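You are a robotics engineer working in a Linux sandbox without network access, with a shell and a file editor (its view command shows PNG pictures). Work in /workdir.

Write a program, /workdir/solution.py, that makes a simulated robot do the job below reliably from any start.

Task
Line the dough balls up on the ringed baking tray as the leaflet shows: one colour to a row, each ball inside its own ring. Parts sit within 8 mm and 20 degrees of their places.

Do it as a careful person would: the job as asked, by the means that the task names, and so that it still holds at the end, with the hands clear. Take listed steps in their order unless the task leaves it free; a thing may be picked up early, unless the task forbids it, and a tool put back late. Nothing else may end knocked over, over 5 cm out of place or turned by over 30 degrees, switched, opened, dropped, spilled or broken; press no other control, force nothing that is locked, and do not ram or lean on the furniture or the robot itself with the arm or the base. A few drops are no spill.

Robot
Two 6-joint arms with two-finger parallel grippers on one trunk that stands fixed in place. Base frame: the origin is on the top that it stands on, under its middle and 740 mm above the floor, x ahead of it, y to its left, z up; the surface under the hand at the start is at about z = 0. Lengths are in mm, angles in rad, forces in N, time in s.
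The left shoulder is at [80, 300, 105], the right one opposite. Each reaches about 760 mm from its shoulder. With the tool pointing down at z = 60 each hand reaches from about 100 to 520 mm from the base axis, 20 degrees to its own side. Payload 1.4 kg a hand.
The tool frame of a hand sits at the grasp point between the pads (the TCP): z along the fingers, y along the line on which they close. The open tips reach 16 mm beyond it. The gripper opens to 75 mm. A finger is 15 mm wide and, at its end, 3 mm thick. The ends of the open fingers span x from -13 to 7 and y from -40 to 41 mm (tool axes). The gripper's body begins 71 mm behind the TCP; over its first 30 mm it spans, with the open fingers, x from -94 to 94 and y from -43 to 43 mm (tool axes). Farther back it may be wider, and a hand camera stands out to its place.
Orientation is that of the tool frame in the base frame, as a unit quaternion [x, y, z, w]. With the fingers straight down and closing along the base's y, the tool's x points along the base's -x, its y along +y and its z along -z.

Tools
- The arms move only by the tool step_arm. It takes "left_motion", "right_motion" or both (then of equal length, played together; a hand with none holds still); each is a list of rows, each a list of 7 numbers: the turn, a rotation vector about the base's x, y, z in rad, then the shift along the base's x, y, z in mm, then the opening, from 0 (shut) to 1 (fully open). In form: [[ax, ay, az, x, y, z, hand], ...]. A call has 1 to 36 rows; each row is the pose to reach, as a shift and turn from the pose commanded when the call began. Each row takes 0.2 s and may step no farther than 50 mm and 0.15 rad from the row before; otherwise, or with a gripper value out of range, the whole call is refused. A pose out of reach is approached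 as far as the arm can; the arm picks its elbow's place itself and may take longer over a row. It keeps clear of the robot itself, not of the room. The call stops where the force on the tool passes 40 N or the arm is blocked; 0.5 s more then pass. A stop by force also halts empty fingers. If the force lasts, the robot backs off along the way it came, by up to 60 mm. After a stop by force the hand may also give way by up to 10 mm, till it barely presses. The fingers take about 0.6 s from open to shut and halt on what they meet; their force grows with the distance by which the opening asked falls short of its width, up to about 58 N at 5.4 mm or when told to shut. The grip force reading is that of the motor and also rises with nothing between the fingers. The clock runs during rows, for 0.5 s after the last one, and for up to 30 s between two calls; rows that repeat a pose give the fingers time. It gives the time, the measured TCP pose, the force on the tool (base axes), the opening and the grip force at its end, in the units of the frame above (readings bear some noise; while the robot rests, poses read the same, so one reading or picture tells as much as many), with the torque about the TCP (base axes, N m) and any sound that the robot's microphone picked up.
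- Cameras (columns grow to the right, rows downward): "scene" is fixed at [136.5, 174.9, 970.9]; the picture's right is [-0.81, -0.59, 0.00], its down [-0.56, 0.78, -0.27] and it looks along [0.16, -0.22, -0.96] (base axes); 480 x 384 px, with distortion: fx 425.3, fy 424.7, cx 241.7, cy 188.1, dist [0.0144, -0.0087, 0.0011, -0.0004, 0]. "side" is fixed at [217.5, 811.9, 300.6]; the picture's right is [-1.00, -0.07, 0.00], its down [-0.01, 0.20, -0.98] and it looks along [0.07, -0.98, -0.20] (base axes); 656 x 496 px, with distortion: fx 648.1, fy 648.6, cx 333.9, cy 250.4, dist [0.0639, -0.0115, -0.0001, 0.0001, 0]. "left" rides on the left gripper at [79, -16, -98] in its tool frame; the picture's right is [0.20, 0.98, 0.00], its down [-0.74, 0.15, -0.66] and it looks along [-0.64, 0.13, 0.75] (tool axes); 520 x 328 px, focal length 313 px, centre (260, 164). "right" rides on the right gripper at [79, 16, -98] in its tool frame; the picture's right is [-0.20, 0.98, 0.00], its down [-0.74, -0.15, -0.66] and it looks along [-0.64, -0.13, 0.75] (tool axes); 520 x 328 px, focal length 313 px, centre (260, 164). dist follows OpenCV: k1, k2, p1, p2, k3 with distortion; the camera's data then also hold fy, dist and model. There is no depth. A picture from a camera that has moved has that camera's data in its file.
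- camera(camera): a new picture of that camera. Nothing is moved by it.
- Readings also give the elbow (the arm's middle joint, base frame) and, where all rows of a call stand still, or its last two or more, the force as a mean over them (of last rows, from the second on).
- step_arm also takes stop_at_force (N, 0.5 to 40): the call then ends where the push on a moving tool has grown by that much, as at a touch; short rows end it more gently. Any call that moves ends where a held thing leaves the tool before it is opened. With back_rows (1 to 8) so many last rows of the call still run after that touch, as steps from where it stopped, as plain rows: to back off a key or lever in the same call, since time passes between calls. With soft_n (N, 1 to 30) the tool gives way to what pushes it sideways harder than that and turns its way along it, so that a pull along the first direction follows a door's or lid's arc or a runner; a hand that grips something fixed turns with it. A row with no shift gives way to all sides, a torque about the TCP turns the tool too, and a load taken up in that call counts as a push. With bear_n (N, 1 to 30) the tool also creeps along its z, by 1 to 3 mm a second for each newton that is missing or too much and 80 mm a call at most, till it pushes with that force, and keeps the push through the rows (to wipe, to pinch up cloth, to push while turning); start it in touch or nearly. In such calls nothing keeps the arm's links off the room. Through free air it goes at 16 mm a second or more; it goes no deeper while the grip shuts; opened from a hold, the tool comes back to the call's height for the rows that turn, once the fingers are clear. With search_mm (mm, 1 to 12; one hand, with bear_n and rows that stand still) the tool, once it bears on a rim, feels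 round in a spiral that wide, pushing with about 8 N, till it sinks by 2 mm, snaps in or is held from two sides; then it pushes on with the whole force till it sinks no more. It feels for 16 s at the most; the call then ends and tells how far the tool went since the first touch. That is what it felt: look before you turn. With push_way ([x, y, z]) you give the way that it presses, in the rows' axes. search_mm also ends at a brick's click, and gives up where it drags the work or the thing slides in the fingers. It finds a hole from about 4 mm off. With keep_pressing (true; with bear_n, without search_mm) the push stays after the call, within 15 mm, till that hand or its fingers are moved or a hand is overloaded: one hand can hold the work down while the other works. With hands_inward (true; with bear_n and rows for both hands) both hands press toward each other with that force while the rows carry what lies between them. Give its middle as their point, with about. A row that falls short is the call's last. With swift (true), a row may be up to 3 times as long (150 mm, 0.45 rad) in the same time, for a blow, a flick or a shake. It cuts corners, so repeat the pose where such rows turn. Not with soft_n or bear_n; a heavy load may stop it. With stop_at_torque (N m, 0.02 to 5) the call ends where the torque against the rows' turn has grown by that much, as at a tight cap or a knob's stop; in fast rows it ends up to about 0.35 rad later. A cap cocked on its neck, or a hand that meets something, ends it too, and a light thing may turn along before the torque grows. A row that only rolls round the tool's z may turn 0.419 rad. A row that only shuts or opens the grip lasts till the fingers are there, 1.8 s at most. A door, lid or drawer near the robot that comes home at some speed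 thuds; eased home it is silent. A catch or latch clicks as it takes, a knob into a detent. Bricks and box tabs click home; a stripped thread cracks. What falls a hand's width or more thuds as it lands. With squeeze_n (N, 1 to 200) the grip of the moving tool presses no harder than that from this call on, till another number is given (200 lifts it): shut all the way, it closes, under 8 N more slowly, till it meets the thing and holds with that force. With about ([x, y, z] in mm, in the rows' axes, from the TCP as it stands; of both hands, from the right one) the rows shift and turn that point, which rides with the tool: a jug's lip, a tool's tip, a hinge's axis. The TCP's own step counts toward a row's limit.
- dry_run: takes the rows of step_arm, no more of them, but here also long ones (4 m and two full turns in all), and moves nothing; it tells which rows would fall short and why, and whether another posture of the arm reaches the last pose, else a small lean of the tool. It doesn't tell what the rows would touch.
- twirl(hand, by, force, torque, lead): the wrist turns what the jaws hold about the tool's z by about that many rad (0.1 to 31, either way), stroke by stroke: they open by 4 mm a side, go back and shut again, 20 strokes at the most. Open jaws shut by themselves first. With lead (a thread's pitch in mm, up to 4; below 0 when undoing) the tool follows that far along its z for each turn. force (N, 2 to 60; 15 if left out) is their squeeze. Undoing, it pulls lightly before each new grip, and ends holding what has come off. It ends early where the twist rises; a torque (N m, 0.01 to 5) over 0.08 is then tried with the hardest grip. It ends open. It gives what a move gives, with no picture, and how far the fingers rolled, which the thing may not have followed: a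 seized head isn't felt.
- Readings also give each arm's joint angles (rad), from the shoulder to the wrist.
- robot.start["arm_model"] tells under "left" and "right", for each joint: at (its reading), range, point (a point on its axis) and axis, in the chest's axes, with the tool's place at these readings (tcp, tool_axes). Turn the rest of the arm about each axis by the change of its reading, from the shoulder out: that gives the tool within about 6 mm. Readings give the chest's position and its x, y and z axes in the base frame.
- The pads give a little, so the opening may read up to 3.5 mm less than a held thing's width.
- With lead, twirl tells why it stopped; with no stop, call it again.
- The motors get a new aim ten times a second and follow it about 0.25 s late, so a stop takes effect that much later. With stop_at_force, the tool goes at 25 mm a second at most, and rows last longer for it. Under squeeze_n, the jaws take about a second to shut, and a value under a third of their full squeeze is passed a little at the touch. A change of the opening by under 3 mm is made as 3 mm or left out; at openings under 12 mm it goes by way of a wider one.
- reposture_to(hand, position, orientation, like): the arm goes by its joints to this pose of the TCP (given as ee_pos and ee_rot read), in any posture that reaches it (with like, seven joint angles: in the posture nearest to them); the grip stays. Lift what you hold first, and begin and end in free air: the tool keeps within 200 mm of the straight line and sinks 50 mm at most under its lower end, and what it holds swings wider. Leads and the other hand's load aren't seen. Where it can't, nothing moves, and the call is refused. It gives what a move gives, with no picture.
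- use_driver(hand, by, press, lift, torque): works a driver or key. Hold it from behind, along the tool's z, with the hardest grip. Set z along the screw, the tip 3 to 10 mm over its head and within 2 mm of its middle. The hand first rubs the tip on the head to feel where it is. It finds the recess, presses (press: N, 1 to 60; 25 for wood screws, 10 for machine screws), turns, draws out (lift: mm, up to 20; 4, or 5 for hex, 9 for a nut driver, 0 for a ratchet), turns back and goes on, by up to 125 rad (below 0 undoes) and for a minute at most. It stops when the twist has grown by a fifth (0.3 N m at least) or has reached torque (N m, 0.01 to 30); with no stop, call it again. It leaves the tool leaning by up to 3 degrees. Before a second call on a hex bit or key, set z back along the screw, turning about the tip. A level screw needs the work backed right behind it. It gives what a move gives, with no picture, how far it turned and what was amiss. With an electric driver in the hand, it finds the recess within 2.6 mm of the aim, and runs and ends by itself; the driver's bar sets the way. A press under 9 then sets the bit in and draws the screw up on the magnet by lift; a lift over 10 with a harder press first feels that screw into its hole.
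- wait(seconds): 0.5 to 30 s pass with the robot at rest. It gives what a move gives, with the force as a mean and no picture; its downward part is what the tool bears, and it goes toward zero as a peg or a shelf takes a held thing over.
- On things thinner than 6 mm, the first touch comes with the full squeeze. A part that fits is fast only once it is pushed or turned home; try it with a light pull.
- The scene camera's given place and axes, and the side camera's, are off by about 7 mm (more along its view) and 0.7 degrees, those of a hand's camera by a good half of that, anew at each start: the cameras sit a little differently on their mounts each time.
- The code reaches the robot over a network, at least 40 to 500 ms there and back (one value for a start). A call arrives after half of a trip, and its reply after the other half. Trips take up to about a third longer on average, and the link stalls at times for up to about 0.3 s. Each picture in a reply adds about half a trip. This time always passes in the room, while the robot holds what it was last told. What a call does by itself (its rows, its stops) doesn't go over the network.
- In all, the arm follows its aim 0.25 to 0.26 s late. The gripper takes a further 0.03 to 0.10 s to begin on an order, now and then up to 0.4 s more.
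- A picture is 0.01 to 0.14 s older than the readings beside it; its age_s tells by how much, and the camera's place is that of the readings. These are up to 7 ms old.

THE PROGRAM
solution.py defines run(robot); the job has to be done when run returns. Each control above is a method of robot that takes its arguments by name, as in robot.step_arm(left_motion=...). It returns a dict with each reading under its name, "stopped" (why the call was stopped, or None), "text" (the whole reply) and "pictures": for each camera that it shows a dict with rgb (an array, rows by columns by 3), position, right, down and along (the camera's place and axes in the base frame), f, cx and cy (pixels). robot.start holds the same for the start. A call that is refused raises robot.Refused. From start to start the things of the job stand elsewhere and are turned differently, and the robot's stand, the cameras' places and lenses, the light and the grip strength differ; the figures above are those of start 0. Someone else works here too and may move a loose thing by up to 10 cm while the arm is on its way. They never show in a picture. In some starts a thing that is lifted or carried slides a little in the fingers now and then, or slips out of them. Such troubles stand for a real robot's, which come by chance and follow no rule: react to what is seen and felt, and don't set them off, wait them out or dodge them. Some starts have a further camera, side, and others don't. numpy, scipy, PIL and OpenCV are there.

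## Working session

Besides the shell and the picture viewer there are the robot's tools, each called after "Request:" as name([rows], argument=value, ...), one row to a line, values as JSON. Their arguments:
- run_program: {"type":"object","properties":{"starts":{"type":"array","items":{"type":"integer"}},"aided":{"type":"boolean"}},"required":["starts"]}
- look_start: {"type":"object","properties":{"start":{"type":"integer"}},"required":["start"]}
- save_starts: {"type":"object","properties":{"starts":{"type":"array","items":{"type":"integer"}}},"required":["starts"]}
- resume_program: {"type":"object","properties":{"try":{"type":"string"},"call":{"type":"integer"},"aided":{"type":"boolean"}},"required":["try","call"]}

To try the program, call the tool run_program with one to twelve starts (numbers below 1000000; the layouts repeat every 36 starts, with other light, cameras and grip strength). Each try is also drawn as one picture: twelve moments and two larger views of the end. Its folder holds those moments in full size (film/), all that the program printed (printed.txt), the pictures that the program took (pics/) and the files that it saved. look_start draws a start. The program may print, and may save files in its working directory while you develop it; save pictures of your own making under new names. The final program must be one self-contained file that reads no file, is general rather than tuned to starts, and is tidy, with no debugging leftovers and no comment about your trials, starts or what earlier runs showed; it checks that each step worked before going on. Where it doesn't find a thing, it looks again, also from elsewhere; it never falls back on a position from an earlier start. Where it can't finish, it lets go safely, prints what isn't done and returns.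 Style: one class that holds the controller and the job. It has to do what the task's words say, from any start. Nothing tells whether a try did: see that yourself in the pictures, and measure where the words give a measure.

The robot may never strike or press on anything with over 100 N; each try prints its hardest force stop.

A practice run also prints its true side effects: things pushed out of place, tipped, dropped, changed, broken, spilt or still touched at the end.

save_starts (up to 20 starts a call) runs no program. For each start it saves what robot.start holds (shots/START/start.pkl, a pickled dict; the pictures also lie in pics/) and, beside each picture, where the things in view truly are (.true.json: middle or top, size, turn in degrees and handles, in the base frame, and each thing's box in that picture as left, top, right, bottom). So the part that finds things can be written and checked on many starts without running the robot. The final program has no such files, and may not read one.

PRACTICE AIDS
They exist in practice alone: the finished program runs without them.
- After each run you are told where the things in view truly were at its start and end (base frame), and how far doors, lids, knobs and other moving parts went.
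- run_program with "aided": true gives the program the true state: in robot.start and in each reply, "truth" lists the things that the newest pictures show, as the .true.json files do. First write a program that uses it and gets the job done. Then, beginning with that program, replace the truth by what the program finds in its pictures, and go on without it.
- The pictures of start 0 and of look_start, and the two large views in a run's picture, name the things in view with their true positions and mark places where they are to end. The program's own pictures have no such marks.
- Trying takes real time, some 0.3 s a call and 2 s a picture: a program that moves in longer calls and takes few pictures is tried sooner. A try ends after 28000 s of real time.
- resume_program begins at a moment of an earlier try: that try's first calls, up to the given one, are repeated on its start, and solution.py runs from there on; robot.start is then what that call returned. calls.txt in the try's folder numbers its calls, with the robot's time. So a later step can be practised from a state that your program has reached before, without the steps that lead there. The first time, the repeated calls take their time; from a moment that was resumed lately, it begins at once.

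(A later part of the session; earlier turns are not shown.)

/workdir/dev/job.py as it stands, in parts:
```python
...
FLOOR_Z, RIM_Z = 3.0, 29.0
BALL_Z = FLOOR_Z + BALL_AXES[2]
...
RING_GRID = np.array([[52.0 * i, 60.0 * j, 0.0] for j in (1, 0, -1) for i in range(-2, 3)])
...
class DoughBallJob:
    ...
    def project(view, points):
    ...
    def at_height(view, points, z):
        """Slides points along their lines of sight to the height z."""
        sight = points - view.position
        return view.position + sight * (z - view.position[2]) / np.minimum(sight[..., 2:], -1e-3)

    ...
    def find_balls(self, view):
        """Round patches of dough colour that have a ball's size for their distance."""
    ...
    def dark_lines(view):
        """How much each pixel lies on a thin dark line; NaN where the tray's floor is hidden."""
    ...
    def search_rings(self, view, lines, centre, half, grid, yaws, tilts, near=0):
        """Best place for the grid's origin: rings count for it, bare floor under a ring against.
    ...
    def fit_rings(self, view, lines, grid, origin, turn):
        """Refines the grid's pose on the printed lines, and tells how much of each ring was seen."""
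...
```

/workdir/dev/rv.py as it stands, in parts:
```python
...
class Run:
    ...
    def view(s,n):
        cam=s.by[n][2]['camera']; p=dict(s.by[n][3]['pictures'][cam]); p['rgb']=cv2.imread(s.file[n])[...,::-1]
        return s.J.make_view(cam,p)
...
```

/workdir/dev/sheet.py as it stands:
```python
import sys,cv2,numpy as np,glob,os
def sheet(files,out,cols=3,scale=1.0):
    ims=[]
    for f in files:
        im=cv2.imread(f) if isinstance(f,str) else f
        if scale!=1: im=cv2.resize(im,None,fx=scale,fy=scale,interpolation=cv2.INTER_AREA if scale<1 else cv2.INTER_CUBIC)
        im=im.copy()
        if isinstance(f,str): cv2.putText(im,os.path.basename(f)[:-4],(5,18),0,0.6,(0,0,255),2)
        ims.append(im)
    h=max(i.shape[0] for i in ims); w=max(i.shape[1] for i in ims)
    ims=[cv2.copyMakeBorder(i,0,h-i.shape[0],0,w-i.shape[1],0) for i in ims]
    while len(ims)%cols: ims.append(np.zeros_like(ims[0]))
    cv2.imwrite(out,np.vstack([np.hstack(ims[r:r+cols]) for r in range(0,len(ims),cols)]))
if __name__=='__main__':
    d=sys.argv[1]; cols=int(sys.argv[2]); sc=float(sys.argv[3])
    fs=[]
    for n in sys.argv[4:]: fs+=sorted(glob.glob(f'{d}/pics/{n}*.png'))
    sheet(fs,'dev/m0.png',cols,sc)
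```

```bash
cd /workdir; sed -n 760,1060p dev/job.py; cat dev/tail.py
```

```text
        for before, turn in zip(turns, turns[1:]):
            if norm(turn - before) > np.pi:
                turn *= 1 - 2 * np.pi / norm(turn)
        return np.c_[turns, stances[:, :3] - position, np.full(len(stances), self.width[hand] / FULL_WIDTH)].tolist()

    def play(self, ways):
        """Sends the ways of one hand or both; tells what kept them from being followed to their ends."""
        length = max(map(len, ways.values())) + 2
        ways = {hand: way[np.minimum(np.arange(length), len(way) - 1)] for hand, way in ways.items()}
        for part in np.array_split(np.arange(length), -(-length // 22)):
            self.reading = self.robot.step_arm(**{f"{hand}_motion": self.rows(hand, way[part]) for hand, way in ways.items()})
            fault = self.reading["stopped"] or ("out of reach" in self.reading["text"] and "a pose is out of reach")
            for hand, way in ways.items():
                self.stance[hand] = way[part[-1]]
                self.aim[hand] = way[part[-1], :3], self.orientation(hand, way[part])[-1]
                if norm(self.aim[hand][0] - self.reading[f"{hand}_ee_pos"]) > 25:
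                    fault = fault or "the hand lags far behind"
            if fault:
                for hand in ways:
                    self.adopt_measured_pose(hand)
                return fault
        return None

    def adopt_measured_pose(self, hand):
        """After a stop the robot aims at where it stands."""
        position = np.array(self.reading[f"{hand}_ee_pos"], float)
        joints = self.reading[f"{hand}_joint angles"]
        self.aim[hand] = position, Rotation.from_quat(self.reading[f"{hand}_ee_rot"])
        self.stance[hand] = np.r_[position, np.pi - joints[1] - joints[3] - joints[4], -SIDES[hand] * joints[6]]

    # ------------------------------------------------------------------ pictures

    def nominal_mount(self, hand):
        """Where the hand's camera is said to sit, in the tool frame."""
        picture = self.robot.start["pictures"][hand]
        position, rotation = self.aim[hand]
        axes = np.array([picture["right"], picture["down"], picture["along"]])
        return Record(position=rotation.inv().apply(picture["position"] - position),
                      axes=rotation.inv().apply(axes), error=np.zeros(3))

    def look(self, camera):
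        return self.make_view(camera, self.robot.camera(camera=camera)["pictures"][camera])

    def make_view(self, camera, picture):
        """A white-balanced picture with its camera's data and, on a hand, the tool's pose."""
        rgb = np.asarray(picture["rgb"], np.float32)
        sample = rgb[::3, ::3].reshape(-1, 3)
        sample = sample[(sample.mean(1) > 0.8 * np.median(sample)) & (sample.max(1) < 250)] + 1
        if len(sample):
            rgb = rgb / np.median(sample / sample.mean(1, keepdims=True), 0)
        distortion = picture.get("dist")
        view = Record(
            camera=camera, rgb=rgb, smooth=cv2.GaussianBlur(rgb, (0, 0), 0.7),
            position=np.array(picture["position"], float),
            axes=np.array([picture["right"], picture["down"], picture["along"]], float),
            focal=np.array([picture["f"], picture.get("fy") or picture["f"]], float),
            middle=np.array([picture["cx"], picture["cy"]], float),
            distortion=np.zeros(5) if distortion is None else np.array(distortion, float))
        if camera in SIDES:
            mount = self.mount[camera]
            view.turn = Rotation.from_matrix(view.axes.T @ mount.axes)
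            view.tcp = view.position - view.turn.apply(mount.position)
            view.position += view.turn.apply(mount.error)
        return view

    @staticmethod
    def project(view, points):
        local = (points - view.position) @ view.axes.T
        depth = np.maximum(local[..., 2], 1.0)
        x, y = local[..., 0] / depth, local[..., 1] / depth
        k1, k2, p1, p2, k3 = view.distortion
        r2 = np.minimum(x * x + y * y, 2.0)
        gain = 1 + r2 * (k1 + r2 * (k2 + r2 * k3))
        bent = np.stack([x * gain + 2 * p1 * x * y + p2 * (r2 + 2 * x * x),
                         y * gain + 2 * p2 * x * y + p1 * (r2 + 2 * y * y)], -1)
        return bent * view.focal + view.middle

    @staticmethod
    def rays(view, pixels):
        plain = (np.reshape(pixels, (-1, 1, 2)) - view.middle) / view.focal
        plain = cv2.undistortPoints(plain, np.eye(3), view.distortion)[:, 0]
        rays = np.c_[plain, np.ones(len(plain))] @ view.axes
        return rays / norm(rays, axis=1, keepdims=True)

    @staticmethod
    def at_height(view, points, z):
        """Slides points along their lines of sight to the height z."""
        sight = points - view.position
        return view.position + sight * (z - view.position[2]) / np.minimum(sight[..., 2:], -1e-3)

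    @staticmethod
    def sample(image, pixels):
        return map_coordinates(image, [pixels[..., 1], pixels[..., 0]], order=1, cval=np.nan)

    def sample_colours(self, view, pixels):
        return np.stack([self.sample(view.smooth[..., channel], pixels) for channel in range(3)], -1)

    def top_view(self, view, image, centre, half, step, turn):
        """The image as it lies on a plane through centre; NaN where the picture ends."""
        ticks = np.arange(-half, half + step / 2, step)
        plane = np.stack([*np.meshgrid(ticks, ticks), np.zeros((len(ticks),) * 2)], -1)
        points = centre + plane @ turn.as_matrix().T
        return self.sample(image, self.project(view, points)), points

    def calibrate_mount(self, hand):
        """Finds how the camera really sits from where it sees the open fingertips."""
        mount = self.mount[hand]
        view = self.look(hand)
        grey = np.maximum(view.rgb.mean(2), np.mean(self.robot.start["pictures"][hand]["rgb"], 2))
        tips = view.tcp + view.turn.apply([[6.3, side * (FULL_WIDTH / 2 + 1.6), 16.0] for side in (-1, 1)])
        seen = np.array([self.find_fingertip(grey, pixel) for pixel in self.project(view, tips)])
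        fit = least_squares(lambda shift: (self.project(view, tips - shift) - seen).ravel(), np.zeros(3))
        if norm(fit.x) < 14 and norm(fit.fun) < 5:
            mount.error = view.turn.inv().apply(fit.x)

    @staticmethod
    def find_fingertip(grey, guess):
        """The topmost point of the dark finger near guess."""
        zoom = 4
        left, top = (guess - 36).astype(int)
        patch = cv2.resize(grey[top:top + 90, left:left + 72], None, fx=zoom, fy=zoom,
                           interpolation=cv2.INTER_CUBIC)
        dark = patch < (np.percentile(patch, 5) + np.median(patch[:30 * zoom])) / 2
        dark = cv2.morphologyEx(dark.astype(np.uint8), cv2.MORPH_OPEN,
                                cv2.getStructuringElement(cv2.MORPH_ELLIPSE, (13, 13)))
        count, labels, stats, _ = cv2.connectedComponentsWithStats(dark)
        if count < 2:
            return guess
        rows, columns = np.nonzero(labels == 1 + stats[1:, cv2.CC_STAT_AREA].argmax())
        apex = np.array([columns[rows < rows.min() + 10].mean(), rows.min()])
        return [left, top] + (apex + 0.5) / zoom - 0.5

    # ------------------------------------------------------------------ finding balls

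    @staticmethod
    def hue_and_saturation(rgb):
        red, green, blue = np.moveaxis(np.log(rgb + 12), -1, 0)
        redness, yellowness = red - green, (red + green) / 2 - blue
        return np.degrees(np.arctan2(redness, yellowness)), np.hypot(redness, yellowness)

    def find_balls(self, view):
        """Round patches of dough colour that have a ball's size for their distance."""
        zoom = 1 if view.camera in SIDES else 3
        hue, saturation = self.hue_and_saturation(cv2.resize(view.smooth, None, fx=zoom, fy=zoom))
        coloured = ((saturation > 0.27) & (hue > -55) & (hue < 55)).astype(np.uint8)
        coloured = cv2.morphologyEx(coloured, cv2.MORPH_OPEN, np.ones((3, 3), np.uint8))
        depth = cv2.distanceTransform(binary_fill_holes(coloured).astype(np.uint8), cv2.DIST_L2, 5)
        peaks = np.argwhere((depth == maximum_filter(depth, 9)) & (depth > 6))
        balls, taken = [], []
        for peak in peaks[np.argsort(-depth[tuple(peaks.T)])]:
            pixel, radius = (peak[::-1] + 0.5) / zoom - 0.5, depth[tuple(peak)] / zoom
            if any(norm(pixel - other) < 1.2 * size for other, size in taken):
                continue
            taken.append((pixel, radius))
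            ground = self.at_height(view, view.position + self.rays(view, pixel)[0], BALL_Z)
            distance = norm(ground - view.position)
            if not 0.55 < radius * distance / (view.focal[0] * BALL_AXES[0]) < 1.7:
                continue
            ball = self.fit_ball(view, pixel, radius, np.diag(BALL_AXES))
            if ball is not None and 0.75 < norm(ball.centre - view.position) / distance < 1.3:
                balls.append(ball)
        return balls

    def refit_ball(self, view, centre, shape):
        """Fits the outline of a ball that is thought to be near centre."""
        ball = None
        for _ in range(2):
            radius = view.focal[0] * 0.95 * BALL_AXES[0] / norm(centre - view.position)
            ball = self.fit_ball(view, self.project(view, centre), radius, shape)
            if ball is None:
                return None
            centre = ball.centre
        return ball if ball.roundness > 0.4 else None

    def fit_ball(self, view, pixel, radius, shape):
        """Fits an ellipsoid, the unit sphere mapped by shape, to the outline round pixel."""
        angles = np.linspace(0, 2 * np.pi, 64, endpoint=False)
        spokes = np.c_[np.cos(angles), np.sin(angles)]
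        inner = pixel + radius * np.concatenate([0.3 * spokes, 0.55 * spokes])
        tint = np.median(np.nan_to_num(self.sample_colours(view, inner)), 0)
        hue, saturation = self.hue_and_saturation(tint)
        colour = min(HUES, key=lambda name: abs(HUES[name] - hue))
        if not saturation > 0.2 or abs(HUES[colour] - hue) > 20:
            return None
        # The outline is where the picture changes fastest while the ball's tint fades.
        steps = np.linspace(0.6 * radius, 1.55 * radius + 2, 80)
        profiles = self.sample_colours(view, pixel + steps[:, None] * spokes[:, None])
        purity = np.log(profiles + 12) @ (np.log(tint + 12) - np.log(tint + 12).mean())
        fading = gaussian_filter1d(np.nan_to_num(-np.gradient(purity, axis=1)), 1.5 / (steps[1] - steps[0]), axis=1)
        fall = np.maximum(fading, 0) * np.nan_to_num(norm(np.gradient(profiles, axis=1), axis=2))
        steepest = fall.max(1, keepdims=True)
        weight = np.clip(fall - steepest / 2, 0, None) * (abs(steps - steps[fall.argmax(1), None]) < 3)
        edge = (weight * steps).sum(1) / (weight.sum(1) + 1e-9)
        sharp = steepest[:, 0] > 0.15 * np.median(steepest)
        if sharp.sum() < 24:
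            return None
        rays = self.rays(view, (pixel + edge[:, None] * spokes)[sharp]) @ np.linalg.inv(shape).T
        rays /= norm(rays, axis=1, keepdims=True)
        slack = (0.5 + 0.025 * radius) / view.focal[0]

        def on_outline(cone):
            size = norm(cone)
            return abs(np.arccos(np.clip(rays @ cone / size, -1, 1)) - np.arccos(min(1, 1 / size))) < slack

        def cone_through(chosen):
            return np.linalg.lstsq(rays[chosen], np.ones(len(rays[chosen])), rcond=None)[0]

        thirds = np.arange(3) * (len(rays) // 4)
        cone = max((cone_through((first + thirds) % len(rays)) for first in range(len(rays))),
                   key=lambda cone: on_outline(cone).sum())
        for _ in range(3):
            cone = cone_through(on_outline(cone))
        if norm(cone) <= 1:
            return None
        centre = view.position + shape @ cone / np.sqrt(cone @ cone - 1)
        return Record(colour=colour, centre=centre, roundness=on_outline(cone).sum() / len(angles))

    # ------------------------------------------------------------------ finding trays

    @staticmethod
    def dark_lines(view):
        """How much each pixel lies on a thin dark line; NaN where the tray's floor is hidden."""
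        size = 11 if view.camera in SIDES else 5
        grey = cv2.GaussianBlur(view.rgb.mean(2), (0, 0), 0.6)
        around = cv2.morphologyEx(grey, cv2.MORPH_CLOSE,
                                  cv2.getStructuringElement(cv2.MORPH_ELLIPSE, (size, size)))
        lines = (around - grey) / (around + 15) / (0.3 if view.camera in SIDES else 0.1)
        if view.camera in SIDES:
            lines[around < 0.45 * np.percentile(around, 65)] = np.nan
        return lines

    def search_rings(self, view, lines, centre, half, grid, yaws, tilts, near=0):
        """Best place for the grid's origin: rings count for it, bare floor under a ring against.

        Part of a grid fits in several places, so those near the centre get a head start.
        """
        step = 1.5
        ticks = np.arange(-19, 20) * step
        distance = np.hypot(*np.meshgrid(ticks, ticks))
        on_ring = (abs(distance - RING_RADIUS) < 1.3).astype(np.float32)
        beside = (abs(distance - RING_RADIUS - 6) < 1.3).astype(np.float32)
        on_ring, beside = on_ring / on_ring.sum(), beside / beside.sum()
        widened = cv2.dilate(np.nan_to_num(lines), np.ones((3, 3))) if view.camera in SIDES else lines
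        widened = np.where(np.isnan(lines), np.nan, np.minimum(widened, 1))
        pivot = np.r_[view.tcp[:2], centre[2]] if view.camera in SIDES else centre
        best = Record(score=-np.inf)
        for tilt in tilts:
            turn = Rotation.from_rotvec([*tilt, 0])
            top, points = self.top_view(view, widened, pivot + turn.apply(centre - pivot), half, step, turn)
            evidence = (cv2.filter2D(np.nan_to_num(top), -1, on_ring - beside)
                        - 0.2 * cv2.filter2D(np.isfinite(top).astype(np.float32), -1, on_ring))
            evidence = maximum_filter(evidence, 3)
            size, margin = len(top), int(norm(grid, axis=1).max() / step) + 2
            padded, head_start = np.pad(evidence, margin), 0.3 * (norm(points - centre, axis=2) < near)
            for yaw in yaws:
                spin = Rotation.from_euler("z", yaw)
                corners = margin + np.round(spin.apply(grid)[:, :2] / step).astype(int)
                total = head_start + sum(padded[y:y + size, x:x + size] for x, y in corners)
                peak = np.unravel_index(total.argmax(), total.shape)
                if total[peak] > best.score:
                    best = Record(score=total[peak], origin=points[peak], turn=turn * spin)
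        return best

    def fit_rings(self, view, lines, grid, origin, turn):
        """Refines the grid's pose on the printed lines, and tells how much of each ring was seen."""
        angles = np.linspace(0, 2 * np.pi, 40, endpoint=False)
        outward = np.tile(np.c_[np.cos(angles), np.sin(angles), 0 * angles], (len(grid), 1))
        model = np.repeat(grid, len(angles), 0) + RING_RADIUS * outward
        along = np.cross(UP, outward)
        for reach in (5.0, 4.0, 3.0, 2.0, 2.0):
            def pixels(points, change=np.zeros(6)):
                moved = (Rotation.from_rotvec(change[:3] / 100) * turn).as_matrix()
                return self.project(view, origin + change[3:] + points @ moved.T)

            steps = np.linspace(-reach, reach, 33)
            profiles = self.sample(lines, pixels(model[:, None] + steps[:, None] * outward[:, None]))
            visible = np.isfinite(profiles).all(1)
            profiles = np.nan_to_num(profiles)
            darkest, where = profiles.max(1), profiles.argmax(1)
            found = visible & (darkest > 0.5) & (where > 0) & (where < len(steps) - 1)
            if found.sum() < 12:
                break
            weight = np.clip(profiles - 0.6 * darkest[:, None], 0, None) * (abs(steps - steps[where, None]) < 1.6)
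            shift = (weight * steps).sum(1) / (weight.sum(1) + 1e-9)
            seen = pixels(model + shift[:, None] * outward)[found]
            normal = (pixels(model + along) - pixels(model))[found][:, ::-1] * [1, -1]
            normal /= norm(normal, axis=1, keepdims=True)
            change = least_squares(
                lambda change: np.r_[((pixels(model[found], change) - seen) * normal).sum(1), 0.15 * change],
                np.zeros(6), loss="cauchy", f_scale=reach / 3).x
            origin, turn = origin + change[3:], Rotation.from_rotvec(change[:3] / 100) * turn
        return Record(origin=origin, turn=turn, found=found.reshape(len(grid), -1).mean(1),
                      visible=visible.reshape(len(grid), -1).mean(1))


def run(robot):
    DoughBallJob(robot).run()


# ---- debug tail
import pickle as _pickle, time as _time
class _Robot:
    def __init__(s, robot):
        s.r, s.start, s.Refused, s.log, s.n, s.f, s.t = robot, robot.start, robot.Refused, [], 0, open("trace.txt", "w", buffering=1), 0
    def say(s, *a):
        print("%6.1f" % s.t, *[np.round(x, 1).tolist() if isinstance(x, (np.ndarray, float, np.floating)) else x for x in a], file=s.f)
    def __getattr__(s, name):
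        def call(**k):
            r = getattr(s.r, name)(**k); s.n += 1; s.t = r.get("t", s.t)
            if name == "camera": s.pic = s.n
            if r.get("stopped"): s.say("STOP", s.n, r["stopped"])
            for line in r["text"].split("\n"):
                if "short" in line or "sound" in line or "heard" in line: s.say("TEXT", s.n, name, line[:40], line[line.find("(row"):][:90])
            s.log.append((s.n, name, k, {a: ({c: {x: y for x, y in p.items() if x != "rgb"} for c, p in b.items()} if a == "pictures" else b) for a, b in r.items() if a != "text"}))
            return r
        return call
class _Job(DoughBallJob):
    def attempt(s, m):
        s.robot.say("MOVE", m.hand, m.ball.colour, m.ball.xy, "r", s.polar(m.hand, m.ball.xy)[0], np.degrees(ATTITUDES[m.pick]), "->", m.goal, "r", s.polar(m.hand, m.goal)[0], np.degrees(ATTITUDES[m.place]), "ring", m.ring, "cost", m.cost)
        ok = super().attempt(m)
        s.robot.say("  END", ok, "dev", m.ball.xy - m.goal); return ok
    def close_in(s, hand, miss, pause_height):
        s.robot.say("   miss", s.robot.pic, miss, "at", np.array(s.reading[hand + "_ee_pos"]), "aim-read", s.aim[hand][0] - s.reading[hand + "_ee_pos"]); super().close_in(hand, miss, pause_height)
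    def set_width(s, hand, w):
        x = super().set_width(hand, w); s.robot.say("  width", s.robot.pic, w, x, "N", s.reading[hand + "_grasp_force"], "z", s.reading[hand + "_ee_pos"][2], "F", s.reading[hand + "_contact_force"], "fix", s.fixes[-1].offset); return x
    def find_held_ball(s, v):
        old = s.held.in_tool.copy(); c = super().find_held_ball(v); s.robot.say("   held", old, "->", s.held.in_tool, *(("raw", v.turn.inv().apply(s.last.centre - v.tcp), "%.2f" % s.last.roundness) if s.last else ("NOFIT",))); return c
    def refit_ball(s, *a):
        s.last = super().refit_ball(*a); return s.last
    def follow(s, v, colour, centre):
        c = super().follow(v, colour, centre); s.robot.say("   ball raw-prior", s.last.centre - centre, "%.2f" % s.last.roundness, "tool", v.turn.inv().apply(c - v.tcp)); return c
    def follow_ring(s, v, ring, tray):
        t = s.fit_rings(v, s.dark_lines(v), RING_GRID - RING_GRID[ring], tray.origin, tray.turn)
        s.robot.say("   ring", t.origin, "ypr", np.degrees(t.turn.as_euler("ZYX") - [s.ringed.yaw, 0, 0]), "own %.2f/%.2f found %.1f vis %.1f" % (t.found[ring], t.visible[ring], t.found.sum(), t.visible[t.visible > .7].sum()), "score %.1f" % getattr(tray, "score", 0))
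        return super().follow_ring(v, ring, tray)
    def survey(s):
        super().survey(); s.robot.say("SURVEY", len(s.balls), "empty", s.empty_rings(), None if s.rings is None else ("tray", s.ringed.centre.round().tolist(), round(float(np.degrees(s.ringed.yaw))), "off", np.round([norm(s.rings - b.xy, axis=1).min() for b in s.balls], 1).tolist()))
    def calibrate_mount(s, hand):
        super().calibrate_mount(hand); s.robot.say("MOUNT", hand, s.mount[hand].error)
    def register_at(s, hand, tray):
        old = s.fixes; super().register_at(hand, tray); s.robot.say("REGISTER", hand, "ringed" if tray is s.ringed else "supply", s.robot.pic, "r", s.polar(hand, tray.centre)[0], *(("at", s.fixes[-1].xy, s.fixes[-1].offset) if s.fixes is not old else ("none",)))
    def local_offset(s, v, xy):
        o = super().local_offset(v, xy); s.robot.say("   local", o, "prior", s.offset(v.camera, xy)); return o
    def let_go(s):
        import sys; s.robot.say("TROUBLE", s.robot.n, sys.exc_info()[1]); super().let_go()
def run(robot):
    r = _Robot(robot)
    try: _Job(r).run()
    finally: _pickle.dump((r.start, r.log), open("log.pkl", "wb"))
```

```bash
cd /workdir; ls runs | tail -12; grep -n "SURVEY\|REGISTER\|TROUBLE" runs/023_start3/trace.txt | cut -c1-260 | head -40; cat dev/rv.py dev/tr.sh
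```

```text
021_start24
021_start8
022_start1
022_start2
022_start3
022_start5
023_start10
023_start11
023_start14
023_start19
023_start3
023_start7
3:   6.9 SURVEY 15 empty [0, 1, 2, 3, 4, 5, 6, 7, 8, 9, 10, 11, 12, 13, 14] ('tray', [314.0, 390.0], -36, 'off', [418.1, 364.3, 394.2, 395.7, 280.9, 438.6, 451.6, 336.1, 500.2, 474.2, 448.4, 314.8, 317.5, 256.9, 351.3])
4:  18.1 REGISTER left supply 8 r 429.9 at [212.3, -41.8] [17.7, 23.3, 0.0]
5:  23.0 REGISTER left ringed 10 r 269.3 at [251.4, 369.3] [-1.3, -0.8, -0.6]
6:  35.5 REGISTER right supply 14 r 296.0 at [206.5, -131.4] [4.1, -4.6, -0.0]
7:  35.5 REGISTER right ringed 14 r 735.2 none
8:  44.6 SURVEY 15 empty [0, 1, 2, 3, 4, 5, 6, 7, 8, 9, 10, 11, 12, 13, 14] ('tray', [314.0, 390.0], -36, 'off', [364.4, 418.1, 394.3, 395.7, 280.9, 438.7, 451.7, 336.1, 500.3, 474.3, 448.5, 314.8, 317.5, 256.9, 351.4])
413: 724.4 SURVEY 15 empty [0, 1, 2, 3, 4, 5, 6, 7, 8, 9, 10, 11, 12, 13, 14] ('tray', [297.0, 381.0], -44, 'off', [24.3, 7.5, 18.8, 34.3, 9.7, 6.5, 23.2, 30.4, 11.8, 24.5, 17.9, 14.4, 13.3, 18.2, 26.3])
481: 820.1 TROUBLE 507 another ball has come near the yellow one
484: 846.7 SURVEY 15 empty [0, 1, 2, 3, 4, 5, 6, 7, 8, 9, 10, 11, 12, 13, 14] ('tray', [296.0, 381.0], -43, 'off', [24.7, 9.4, 13.3, 34.0, 22.8, 6.9, 23.5, 19.0, 30.1, 12.7, 24.5, 14.6, 13.5, 18.0, 26.8])
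519: 897.5 TROUBLE 554 the ringed tray is no longer where it was
530: 935.2 SURVEY 15 empty [0, 1, 2, 3, 4, 5, 6, 7, 8, 9, 10, 11, 12, 13, 14] ('tray', [296.0, 381.0], -43, 'off', [25.5, 10.3, 9.3, 27.6, 34.5, 6.8, 26.7, 23.6, 30.0, 12.8, 24.4, 14.5, 13.3, 17.9, 19.8])
531: 949.3 REGISTER left supply 580 r 429.9 none
532: 954.1 REGISTER left ringed 582 r 249.3 at [231.6, 366.4] [19.2, 0.1, -0.7]
533: 971.7 REGISTER right supply 590 r 296.0 none
534: 971.7 REGISTER right ringed 590 r 720.7 none
535: 998.3 SURVEY 15 empty [0, 1, 2, 3, 4, 5, 6, 7, 8, 9, 10, 11, 12, 13, 14] ('tray', [278.0, 376.0], -43, 'off', [43.7, 27.1, 29.8, 39.7, 53.0, 24.3, 22.6, 32.6, 24.7, 28.4, 34.1, 34.7, 31.2, 19.9, 27.8])
536:1012.5 REGISTER left supply 607 r 429.9 none
537:1017.3 REGISTER left ringed 609 r 230.6 at [213.4, 359.5] [37.1, 5.6, -0.5]
538:1035.0 REGISTER right supply 617 r 296.0 none
539:1035.0 REGISTER right ringed 617 r 710.1 none
540:1061.8 SURVEY 15 empty [0, 1, 2, 3, 4, 5, 6, 7, 8, 9, 10, 11, 12, 13, 14] ('tray', [266.0, 371.0], -41, 'off', [53.4, 39.9, 42.9, 51.7, 59.6, 33.8, 21.4, 21.6, 25.0, 27.9, 27.4, 29.0, 28.5, 31.5, 25.3])
541:1076.0 REGISTER left supply 634 r 429.9 none
542:1080.8 REGISTER left ringed 636 r 218.0 at [201.0, 351.2] [48.8, 12.5, -0.6]
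543:1098.4 REGISTER right supply 644 r 296.0 none
544:1098.4 REGISTER right ringed 644 r 702.3 none
545:1125.0 SURVEY 15 empty [0, 1, 2, 3, 4, 5, 6, 7, 8, 9, 10, 11, 12, 13, 14] ('tray', [277.0, 373.0], -37, 'off', [26.0, 28.7, 25.7, 26.9, 25.7, 37.7, 32.9, 28.1, 32.9, 29.5, 34.7, 36.7, 30.5, 33.5, 35.7])
643:1303.2 TROUBLE 769 the ringed tray is no longer where it was
654:1346.8 SURVEY 15 empty [0, 1, 2, 3, 4, 5, 6, 7, 8, 9, 10, 11, 12, 13, 14] ('tray', [296.0, 381.0], -44, 'off', [359.8, 25.7, 323.0, 9.0, 27.3, 375.3, 34.7, 10.3, 339.8, 283.4, 29.7, 24.3, 14.2, 13.1, 17.8])
665:1370.9 TROUBLE 803 the ringed tray is no longer where it was
676:1403.2 SURVEY 15 empty [5, 6, 7, 8, 9] ('tray', [314.0, 390.0], -36, 'off', [382.6, 3.2, 1.7, 3.4, 367.4, 401.5, 348.2, 1.3, 2.9, 310.4, 2.5, 0.9, 1.7, 2.1, 1.5])
791:1596.6 SURVEY 15 empty [0, 1, 2, 3, 4, 5, 6, 7, 8, 9, 10, 11, 12, 13, 14] ('tray', [296.0, 381.0], -44, 'off', [25.4, 34.5, 26.3, 6.1, 10.2, 27.0, 9.7, 17.9, 29.7, 9.9, 24.3, 13.5, 14.6, 18.0, 23.4])
846:1677.9 TROUBLE 993 the ringed tray is no longer where it was
857:1717.2 SURVEY 15 empty [0, 1, 2, 3, 4, 5, 6, 7, 8, 9, 10, 11, 12, 13, 14] ('tray', [296.0, 381.0], -43, 'off', [25.6, 13.8, 34.8, 9.9, 28.3, 26.6, 9.8, 18.3, 29.9, 10.6, 24.6, 14.9, 13.7, 18.3, 23.7])
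923:1812.5 TROUBLE 1077 another ball has come near the yellow one
926:1839.1 SURVEY 15 empty [0, 1, 2, 3, 4, 5, 6, 7, 8, 9, 10, 11, 12, 13, 14] ('tray', [295.0, 382.0], -43, 'off', [25.7, 15.3, 10.9, 26.4, 34.5, 27.1, 10.3, 18.7, 29.6, 11.1, 24.6, 14.1, 15.2, 18.5, 23.6])
1009:1957.1 TROUBLE 1170 the ringed tray is no longer where it was
1020:1996.3 SURVEY 15 empty [0, 1, 2, 3, 4, 5, 6, 7, 8, 9, 10, 11, 12, 13, 14] ('tray', [295.0, 382.0], -43, 'off', [14.1, 34.3, 11.4, 27.5, 10.6, 19.2, 27.9, 11.5, 24.8, 14.5, 29.6, 15.6, 18.7, 23.7, 27.4])
1021:2010.7 REGISTER left supply 1197 r 429.9 none
1022:2015.5 REGISTER left ringed 1199 r 248.6 at [231.0, 365.5] [20.0, 0.1, -0.7]
1023:2033.3 REGISTER right supply 1207 r 296.0 none
import sys,glob,pickle; sys.path.insert(0,'/workdir/dev')
from job import *
from sheet import sheet
np.set_printoptions(suppress=True,linewidth=200,precision=2)
class Run:
    def __init__(s,d):
        s.d=d=glob.glob(f'/workdir/runs/{d}*')[0]; s.start,s.log=pickle.load(open(d+'/log.pkl','rb'))
        files=sorted((f for f in glob.glob(d+'/pics/*.png') if '/000_' not in f),key=lambda f:int(f.split('/')[-1].split('_')[0]))
        s.cams=[l for l in s.log if l[1]=='camera']; s.file={l[0]:f for l,f in zip(s.cams,files)}; s.by={l[0]:l for l in s.log}
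        s.J=DoughBallJob(Record(start=s.start))
        for l in open(d+'/trace.txt'):
            if 'MOUNT' in l: s.J.mount[l.split()[2]].error=np.array(eval(l[l.index('['):]))
    def view(s,n):
        cam=s.by[n][2]['camera']; p=dict(s.by[n][3]['pictures'][cam]); p['rgb']=cv2.imread(s.file[n])[...,::-1]
        return s.J.make_view(cam,p)
    def near(s,n): return min(s.file,key=lambda k:abs(k-n))
    def show(s,ns,cols=3,balls=True,scale=1.0):
        ims=[]
        for n in ns:
            n=s.near(n); im=cv2.imread(s.file[n]); v=s.view(n)
            for b in s.J.find_balls(v) if balls else ():
                u=s.J.project(v,b.centre); r=v.focal[0]*13.2/norm(b.centre-v.position)
                cv2.circle(im,tuple((u*8).astype(int)),int(r*8),(0,0,255),1,cv2.LINE_AA,3); cv2.putText(im,'%s%.1f'%(b.colour[0],b.roundness),tuple((u+[-14,-r-2]).astype(int)),0,.4,(255,0,0),1)
            cv2.putText(im,str(n),(5,20),0,.7,(0,0,255),2); ims.append(im)
        sheet(ims,'/workdir/dev/m0.png',cols,scale)
if __name__=='__main__':
    Run(sys.argv[1]).show([int(x) for x in sys.argv[2:]])
#!/bin/bash
# summary of a run's trace
for d in /workdir/runs/$1*; do echo "== $(basename $d) moves $(grep -c MOVE $d/trace.txt) dry-short $(grep -c 'TEXT.*dry_run' $d/trace.txt) regrips $(grep -c 'width [0-9]* 36.5' $d/trace.txt) nofit $(grep -c NOFIT $d/trace.txt) worstdev $(grep 'END True' $d/trace.txt | python3 -c "
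import sys,math
print(sorted(round(math.hypot(*eval(l[l.index('['):])),1) for l in sys.stdin)[-3:])")"
grep -h -E "TROUBLE|STOP|TEXT [0-9]* step" $d/trace.txt | cut -c1-150 | head -12; done
```

```bash
cd /workdir; cat > dev/q.py <<'E'
from rv import *
R=Run('023_start3')
sc=[l[0] for l in R.cams if l[2]['camera']=='scene']
print(sc[:12])
J=R.J
n=[k for k in sc if k>100][0]
print([ (l[0],l[2]['camera']) for l in R.cams if n-2<=l[0]<=n+30])
v=R.view(n); lines=J.dark_lines(v)
g=J.search_rings(v,lines,np.r_[300,0,FLOOR_Z],800,RING_GRID,np.radians(np.arange(0,180,2)),[(0,0)])
t=J.fit_rings(v,lines,RING_GRID,g.origin,g.turn)
print(g.origin,g.score,np.degrees(g.turn.as_euler('ZYX')),t.origin,np.degrees(t.turn.as_euler('ZYX')),t.found)
ims=[]
for k in (sc[0],n):
    v=R.view(k); u=J.project(v,np.array([314,390,3.]))
    im=cv2.imread(R.file[k]); L=np.clip(J.dark_lines(v)*128,0,255).astype(np.uint8)
    x,y=u.astype(int); x0,y0=max(x-90,0),max(y-90,0)
    a=cv2.resize(im[y0:y0+180,x0:x0+180],None,fx=3,fy=3,interpolation=cv2.INTER_CUBIC); b=cv2.resize(cv2.cvtColor(L,8)[y0:y0+180,x0:x0+180],None,fx=3,fy=3,interpolation=cv2.INTER_CUBIC)
    if k==n:
        for r in t.origin+t.turn.apply(RING_GRID):
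            p=(J.project(v,r)-[x0,y0]+.5)*3; cv2.circle(a,tuple(p.astype(int)),2,(0,0,255),-1)
    ims+=[a,b]
sheet(ims,'dev/m0.png',2,1.0)
E
python3 dev/q.py
```

```text
[5, 17, 433, 435, 511, 513, 566, 568, 593, 595, 620, 622]
[(433, 'scene'), (435, 'scene'), (437, 'left'), (439, 'left'), (445, 'left'), (447, 'left'), (449, 'left'), (454, 'left'), (456, 'left'), (458, 'left'), (461, 'left')]
[313.  389.5   3. ] 2.6675076484680176 [144.   0.   0.] [314.15 393.11  -2.47] [143.72  -0.22  -0.04] [0.35 0.45 0.42 0.35 0.4  0.07 0.28 0.42 0.42 0.3  0.75 0.45 0.6  0.42 0.5 ]
```

View /workdir/dev/m0.png

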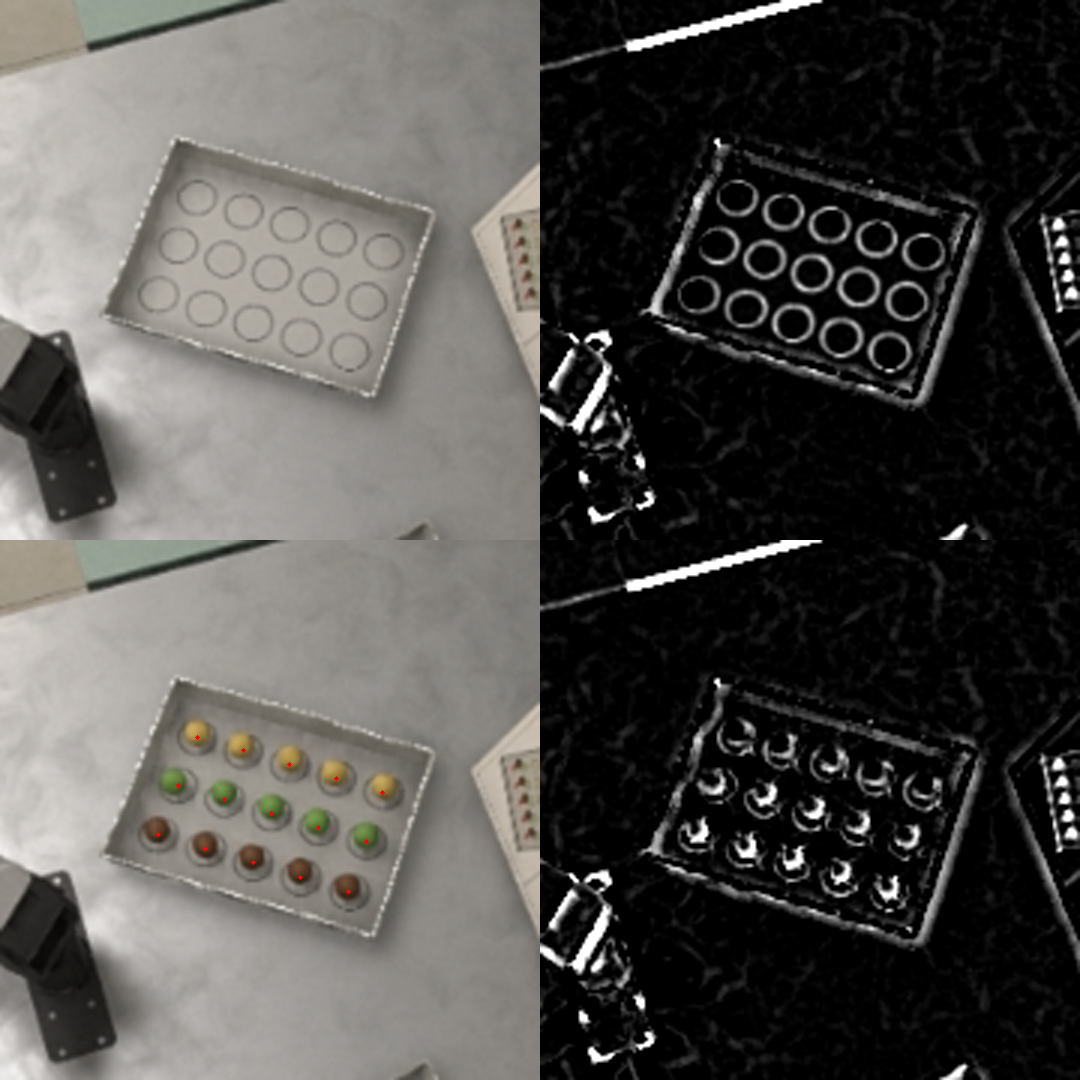

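```bash
cd /workdir; cat > dev/q.py <<'E'
from rv import *
import os
for d in sorted(glob.glob('runs/02[0-3]_*')):
    try: R=Run(os.path.basename(d))
    except Exception as e: continue
    sc=[l[0] for l in R.cams if l[2]['camera']=='scene']
    late=[k for k in sc if k>250]
    if not late: continue
    J=R.J; out=[]
    for n in (sc[0],late[0]):
        v=R.view(n); lines=J.dark_lines(v)
        g=J.search_rings(v,lines,np.r_[300,0,FLOOR_Z],800,RING_GRID,np.radians(np.arange(0,180,2)),[(0,0)])
        t=J.fit_rings(v,lines,RING_GRID,g.origin,g.turn)
        r=J.at_height(v,t.origin+t.turn.apply(RING_GRID),FLOOR_Z)[:,:2]
        b=np.array([J.at_height(v,x.centre,BALL_Z)[:2] for x in J.find_balls(v) if x.roundness>.6])
        out.append((r,t,g,b))
    (r0,t0,g0,_),(r1,t1,g1,b)=out
    dd=norm(r0[:,None]-r1,axis=2).min(1)
    print(os.path.basename(d),'score %.1f %.1f'%(g0.score,g1.score),'found0 min %.2f'%t0.found.min(),'found1',np.sort(t1.found)[[0,4,7]],'refit shift max %.1f'%dd.max(),'ball-old %.1f ball-new %.1f'%(norm(r0[:,None]-b,axis=2).min(1).max(),norm(r1[:,None]-b,axis=2).min(1).max()), (b[norm(r0[:,None]-b,axis=2).argmin(1)]-r0).mean(0))
E
python3 dev/q.py
```

```text
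021_start15 score 8.7 4.3 found0 min 0.95 found1 [0.42 0.6  0.65] refit shift max 5.7 ball-old 6.8 ball-new 1.8 [-2.85  4.24]
021_start24 score 10.2 7.4 found0 min 1.00 found1 [0.6  0.75 0.88] refit shift max 11.9 ball-old 61.7 ball-new 60.5 [-6.04  8.03]
021_start8 score 10.3 8.4 found0 min 1.00 found1 [0.7  0.9  0.95] refit shift max 9.2 ball-old 89.4 ball-new 81.8 [-11.09  11.59]
022_start1 score 10.4 7.0 found0 min 1.00 found1 [0.65 0.8  0.88] refit shift max 0.4 ball-old 2.7 ball-new 2.8 [-0.04 -0.21]
022_start2 score 9.7 6.5 found0 min 0.95 found1 [0.62 0.8  0.88] refit shift max 0.3 ball-old 2.8 ball-new 2.8 [0.19 0.33]
022_start5 score 10.3 5.0 found0 min 1.00 found1 [0.5  0.62 0.72] refit shift max 0.5 ball-old 2.6 ball-new 2.9 [-0.86 -0.52]
023_start10 score 10.2 7.4 found0 min 1.00 found1 [0.72 0.88 0.9 ] refit shift max 0.5 ball-old 3.2 ball-new 3.3 [-0.9   1.44]
023_start11 score 10.5 7.3 found0 min 1.00 found1 [0.78 0.8  0.82] refit shift max 0.4 ball-old 3.2 ball-new 3.4 [-0.15  0.5 ]
023_start3 score 8.1 2.7 found0 min 0.78 found1 [0.07 0.35 0.42] refit shift max 0.9 ball-old 4.3 ball-new 4.4 [-1.33  0.53]
023_start7 score 9.7 5.2 found0 min 0.90 found1 [0.47 0.57 0.62] refit shift max 0.5 ball-old 3.3 ball-new 3.4 [1.25 0.88]
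```

```bash
cd /workdir; cat > dev/q.py <<'E'
from rv import *
import os
for d in sorted(glob.glob('runs/02[2-3]_*')):
    try: R=Run(os.path.basename(d))
    except Exception as e: continue
    sc=[l[0] for l in R.cams if l[2]['camera']=='scene']
    late=[k for k in sc if k>250]
    if not late: continue
    J=R.J; n=late[0]
    v=R.view(n); lines=J.dark_lines(v)
    g=J.search_rings(v,lines,np.r_[300,0,FLOOR_Z],800,RING_GRID,np.radians(np.arange(0,180,2)),[(0,0)])
    c=g.origin+g.turn.apply(np.array([[-150,-115,0],[150,-115,0],[150,115,0],[-150,115,0.]]))
    m=np.zeros(lines.shape,np.uint8); cv2.fillConvexPoly(m,J.project(v,c).astype(np.int32),1)
    l2=np.where(m>0,0,lines).astype(np.float32)
    g2=J.search_rings(v,l2,np.r_[300,0,FLOOR_Z],800,RING_GRID,np.radians(np.arange(0,180,2)),[(0,0)])
    t2=J.fit_rings(v,l2,RING_GRID,g2.origin,g2.turn)
    print(os.path.basename(d),'%.1f other %.1f'%(g.score,g2.score),g2.origin,'%.2f'%t2.found.mean(), (t2.found>.45).sum())
E
python3 dev/q.py; grep -n -B22 "END True dev" runs/023_start11/trace.txt | awk '/END True/{split($0,a,"dev"); print}' | cut -c1-100 | head -30
```

```text
022_start1 7.0 other 0.2 [274. 742.   3.] 0.04 0
022_start2 6.5 other 0.3 [ 625. -542.    3.] 0.05 1
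022_start5 5.0 other 0.5 [920.5 383.5   3. ] 0.06 0
023_start10 7.4 other 0.2 [ 988.  -102.5    3. ] 0.05 0
023_start11 7.3 other 0.5 [952.  299.5   3. ] 0.05 0
023_start3 2.7 other 0.2 [-449.  757.    3.] 0.03 0
023_start7 5.2 other 0.3 [ 676.  -516.5    3. ] 0.06 0
31:  69.2   END True dev [-2.3, 11.9]
55:  88.9   END True dev [3.1, 0.5]
79: 114.2   END True dev [-1.2, -0.7]
103: 139.4   END True dev [1.6, 1.4]
130: 166.0   END True dev [-1.7, -3.1]
154: 191.1   END True dev [0.9, 0.4]
175: 214.8   END True dev [-1.2, -1.4]
196: 238.0   END True dev [10.2, 4.7]
217: 256.4   END True dev [-1.0, 1.2]
242: 289.4   END True dev [-0.9, -0.3]
263: 312.1   END True dev [-0.5, -0.6]
284: 339.4   END True dev [-3.4, 0.8]
305: 364.5   END True dev [-0.4, -1.2]
326: 389.1   END True dev [-2.3, 1.1]
347: 411.2   END True dev [-0.1, 0.8]
368: 433.1   END True dev [-0.7, 0.9]
391: 458.7   END True dev [-0.9, -2.3]
```

```bash
cd /workdir; sed -n '1,31p;176,196p' runs/023_start11/trace.txt | cut -c1-190
```

```text
   6.3 MOUNT left [3.3, 0.2, 2.0]
   6.3 MOUNT right [2.4, 3.1, 4.7]
   6.3 SURVEY 15 empty [0, 1, 2, 3, 4, 5, 6, 7, 8, 9, 10, 11, 12, 13, 14] ('tray', [355.0, 465.0], -102, 'off', [357.6, 394.7, 403.9, 270.6, 366.6, 313.3, 316.3, 490.4, 443.0, 356.1, 410.7, 
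  15.4 REGISTER left supply 8 r 342.4 at [199.9, 48.0] [8.5, 25.0, 0.0]
  19.4 REGISTER left ringed 10 r 338.4 at [294.1, 424.2] [-0.5, 8.0, -1.3]
  30.5 REGISTER right supply 14 r 366.2 at [201.6, -51.0] [9.0, 5.6, -0.0]
  30.5 REGISTER right ringed 14 r 820.0 none
  38.5 SURVEY 15 empty [0, 1, 2, 3, 4, 5, 6, 7, 8, 9, 10, 11, 12, 13, 14] ('tray', [355.0, 465.0], -102, 'off', [357.6, 394.6, 270.7, 404.0, 366.6, 313.3, 316.5, 443.0, 490.4, 356.1, 410.7, 
  38.5 MOVE left yellow [204.2, 25.6] r 310.0 [0.0, 0.0] -> [403.3, 401.4] r 357.9 [0.0, 0.0] ring 3 cost 0.0
  47.5    local [10.8, 24.2, -0.0] prior [8.5, 24.9, -0.0]
  47.5    miss 22 [1.0, 0.2, -47.6] at [213.0, 52.3, 70.8] aim-read [-0.3, -1.8, -0.8]
  49.4    ball raw-prior [0.7, -1.0, 0.2] 1.00 tool [-3.5, -0.5, 29.2]
  49.4    miss 24 [0.4, -1.4, -19.9] at [214.3, 52.7, 43.4] aim-read [-0.6, -2.0, -1.0]
  51.2    ball raw-prior [-1.0, -1.6, 0.2] 0.92 tool [-2.4, -0.4, 10.1]
  52.5   width 26 28.5 29.1 N 0.0 z 23.1 F [-0.1, 2.5, 0.0] fix [10.6, 21.3, -1.1]
  53.6   width 26 36.5 37.1 N 0.0 z 23.3 F [-0.6, 0.3, 0.3] fix [10.6, 21.3, -1.1]
  54.8   width 26 28.2 28.2 N 0.1 z 23.1 F [0.2, -0.4, 1.1] fix [10.6, 21.3, -1.1]
  55.8   width 26 26.0 25.3 N 0.7 z 23.1 F [0.3, -0.3, 0.7] fix [10.6, 21.3, -1.1]
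  61.6    held [-2.4, -0.0, 10.1] -> [-2.4, 0.5, 8.6] raw [-1.6, 0.3, 7.5] 0.81
  61.6    local [0.2, 9.0, -1.2] prior [0.2, 9.0, -1.2]
  61.6    ring [398.9, 411.0, 1.8] ypr [0.8, -1.2, -2.9] own 1.00/1.00 found 7.9 vis 6.7 score 4.5
  61.6    miss 33 [-5.7, -0.9, -46.6] at [403.2, 410.6, 70.8] aim-read [0.3, -0.1, -0.8]
  64.0    held [-2.4, 0.5, 8.6] -> [-2.4, 0.4, 8.5] raw [-1.8, 0.3, 7.7] 0.86
  64.0    ring [400.5, 412.5, 1.6] ypr [1.0, -1.2, -2.9] own 0.57/0.75 found 7.5 vis 6.4 score 0.0
  64.0    miss 35 [4.3, 1.0, -12.6] at [394.9, 410.1, 36.4] aim-read [2.9, -0.6, -1.0]
  65.7    held [-2.4, 0.4, 8.5] -> [-2.4, 0.4, 8.8] raw [-1.1, 0.1, 7.1] 0.83
  65.7    ring [401.2, 412.0, 1.6] ypr [0.8, -1.2, -2.9] own 0.55/0.68 found 7.0 vis 4.7 score 0.0
  67.0   width 37 46.0 46.1 N 0.1 z 23.2 F [1.7, 0.6, 0.4] fix [10.6, 21.3, -1.1]
  69.2    ball raw-prior [-4.7, 10.3, 1.9] 0.89 tool [-3.9, 11.9, 52.3]
  69.2    ring [399.3, 410.8, 2.3] ypr [0.7, -1.1, -2.9] own 0.75/1.00 found 7.7 vis 7.3 score 0.0
  69.2   END True dev [-2.3, 11.9]
 214.8 MOVE left green [260.2, 55.5] r 315.9 [0.0, 0.0] -> [344.6, 414.2] r 306.7 [0.0, 0.0] ring 8 cost 0.0
 218.9    local [7.1, 22.8, -1.5] prior [9.6, 21.7, -1.3]
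 218.9    miss 176 [-3.6, 4.1, -45.6] at [269.3, 76.5, 68.4] aim-read [0.4, 0.7, 1.6]
 220.8    ball raw-prior [0.9, -0.1, -0.1] 1.00 tool [-4.1, -0.1, 32.4]
 220.8    miss 178 [1.4, -1.7, -23.1] at [265.5, 81.6, 45.7] aim-read [0.6, -0.3, -1.3]
 222.6    ball raw-prior [0.4, -0.5, 1.0] 0.95 tool [-2.8, -0.3, 8.6]
 223.9   width 180 28.5 28.8 N 0.0 z 21.8 F [-2.2, 2.6, 0.6] fix [8.6, 21.5, -1.3]
 224.8   width 180 26.3 25.9 N 0.5 z 21.6 F [-2.1, 0.8, 0.8] fix [8.6, 21.5, -1.3]
 230.4    held [-2.8, -0.0, 8.6] -> [-2.8, 0.4, 7.3] raw [-2.4, 0.3, 6.9] 0.77
 230.4    local [-4.2, 9.2, -1.5] prior [-1.0, 9.7, -1.5]
 230.4    ring [340.2, 422.2, 1.8] ypr [0.9, -1.5, -2.9] own 1.00/1.00 found 8.9 vis 8.8 score 4.9
 230.4    miss 185 [-3.3, -6.9, -44.6] at [342.0, 427.4, 68.5] aim-read [1.5, -3.5, 1.5]
 232.8    held [-2.8, 0.4, 7.3] -> [-2.8, 0.2, 7.2] raw [-1.8, 0.0, 6.0] 0.86
 232.8    ring [342.3, 421.8, 1.2] ypr [0.7, -1.5, -2.9] own 0.60/0.78 found 8.4 vis 7.1 score 0.0
 232.8    miss 187 [2.1, 1.5, -14.8] at [338.6, 419.0, 38.4] aim-read [1.7, -2.0, -1.0]
 234.5    held [-2.8, 0.2, 7.2] -> [-2.8, 0.5, 7.4] raw [-2.3, 0.4, 6.7] 0.78
 234.5    ring [342.5, 422.6, 1.6] ypr [0.8, -1.5, -2.9] own 0.47/0.57 found 7.7 vis 5.5 score 0.0
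 235.8   width 189 46.0 45.8 N 0.0 z 23.7 F [-2.2, 0.7, 1.2] fix [8.6, 21.5, -1.3]
 238.0    ball raw-prior [8.7, 4.3, -0.3] 0.91 tool [-14.4, 3.6, 52.9]
 238.0    ring [340.5, 421.9, 2.1] ypr [0.8, -1.4, -2.9] own 0.75/1.00 found 9.6 vis 8.6 score 0.0
 238.0   END True dev [10.2, 4.7]
```

```bash
cd /workdir; python3 dev/rv.py 023_start11 35 37 40 187 189 192; python3 - <<'E'
import sys; sys.path.insert(0,'dev')
from rv import *
R=Run('023_start11')
for n in (36,37,38,39,40,188,189,190,191,192):
    l=R.by[n]; r=l[3]
    print(n,l[1],r.get('left_ee_pos'),r.get('left_grip_width'),r.get('left_grasp_force'),r.get('left_contact_force'), np.round(l[2]['left_motion'][-1],2) if 'left_motion' in l[2] else '')
E
```

```text
36 step_arm [400.5, 411.5, 24.7] 25.3 1.3 [-0.2, 0.2, 1.3] [  0.     0.    -0.     4.26   1.05 -12.58   0.35]
37 camera None None None None 
38 step_arm [400.1, 411.3, 23.2] 46.1 0.1 [1.7, 0.6, 0.4] [0.   0.   0.   0.   0.   0.   0.61]
39 step_arm [397.9, 409.7, 67.2] 46.1 0.0 [0.5, 0.3, -1.5] [ 0.    0.   -0.   -2.85 -0.92 47.22  0.61]
40 camera None None None None 
188 step_arm [341.4, 419.9, 24.4] 25.9 0.5 [-1.2, -1.1, 0.8] [  0.     0.     0.     2.06   1.5  -14.84   0.35]
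189 camera None None None None 
190 step_arm [341.4, 419.5, 23.7] 45.8 0.0 [-2.2, 0.7, 1.2] [0.   0.   0.   0.   0.   0.   0.61]
191 step_arm [339.9, 417.9, 66.7] 45.8 0.0 [0.5, 0.1, -1.7] [ 0.    0.    0.   -2.77 -1.16 47.47  0.61]
192 camera None None None None 
```

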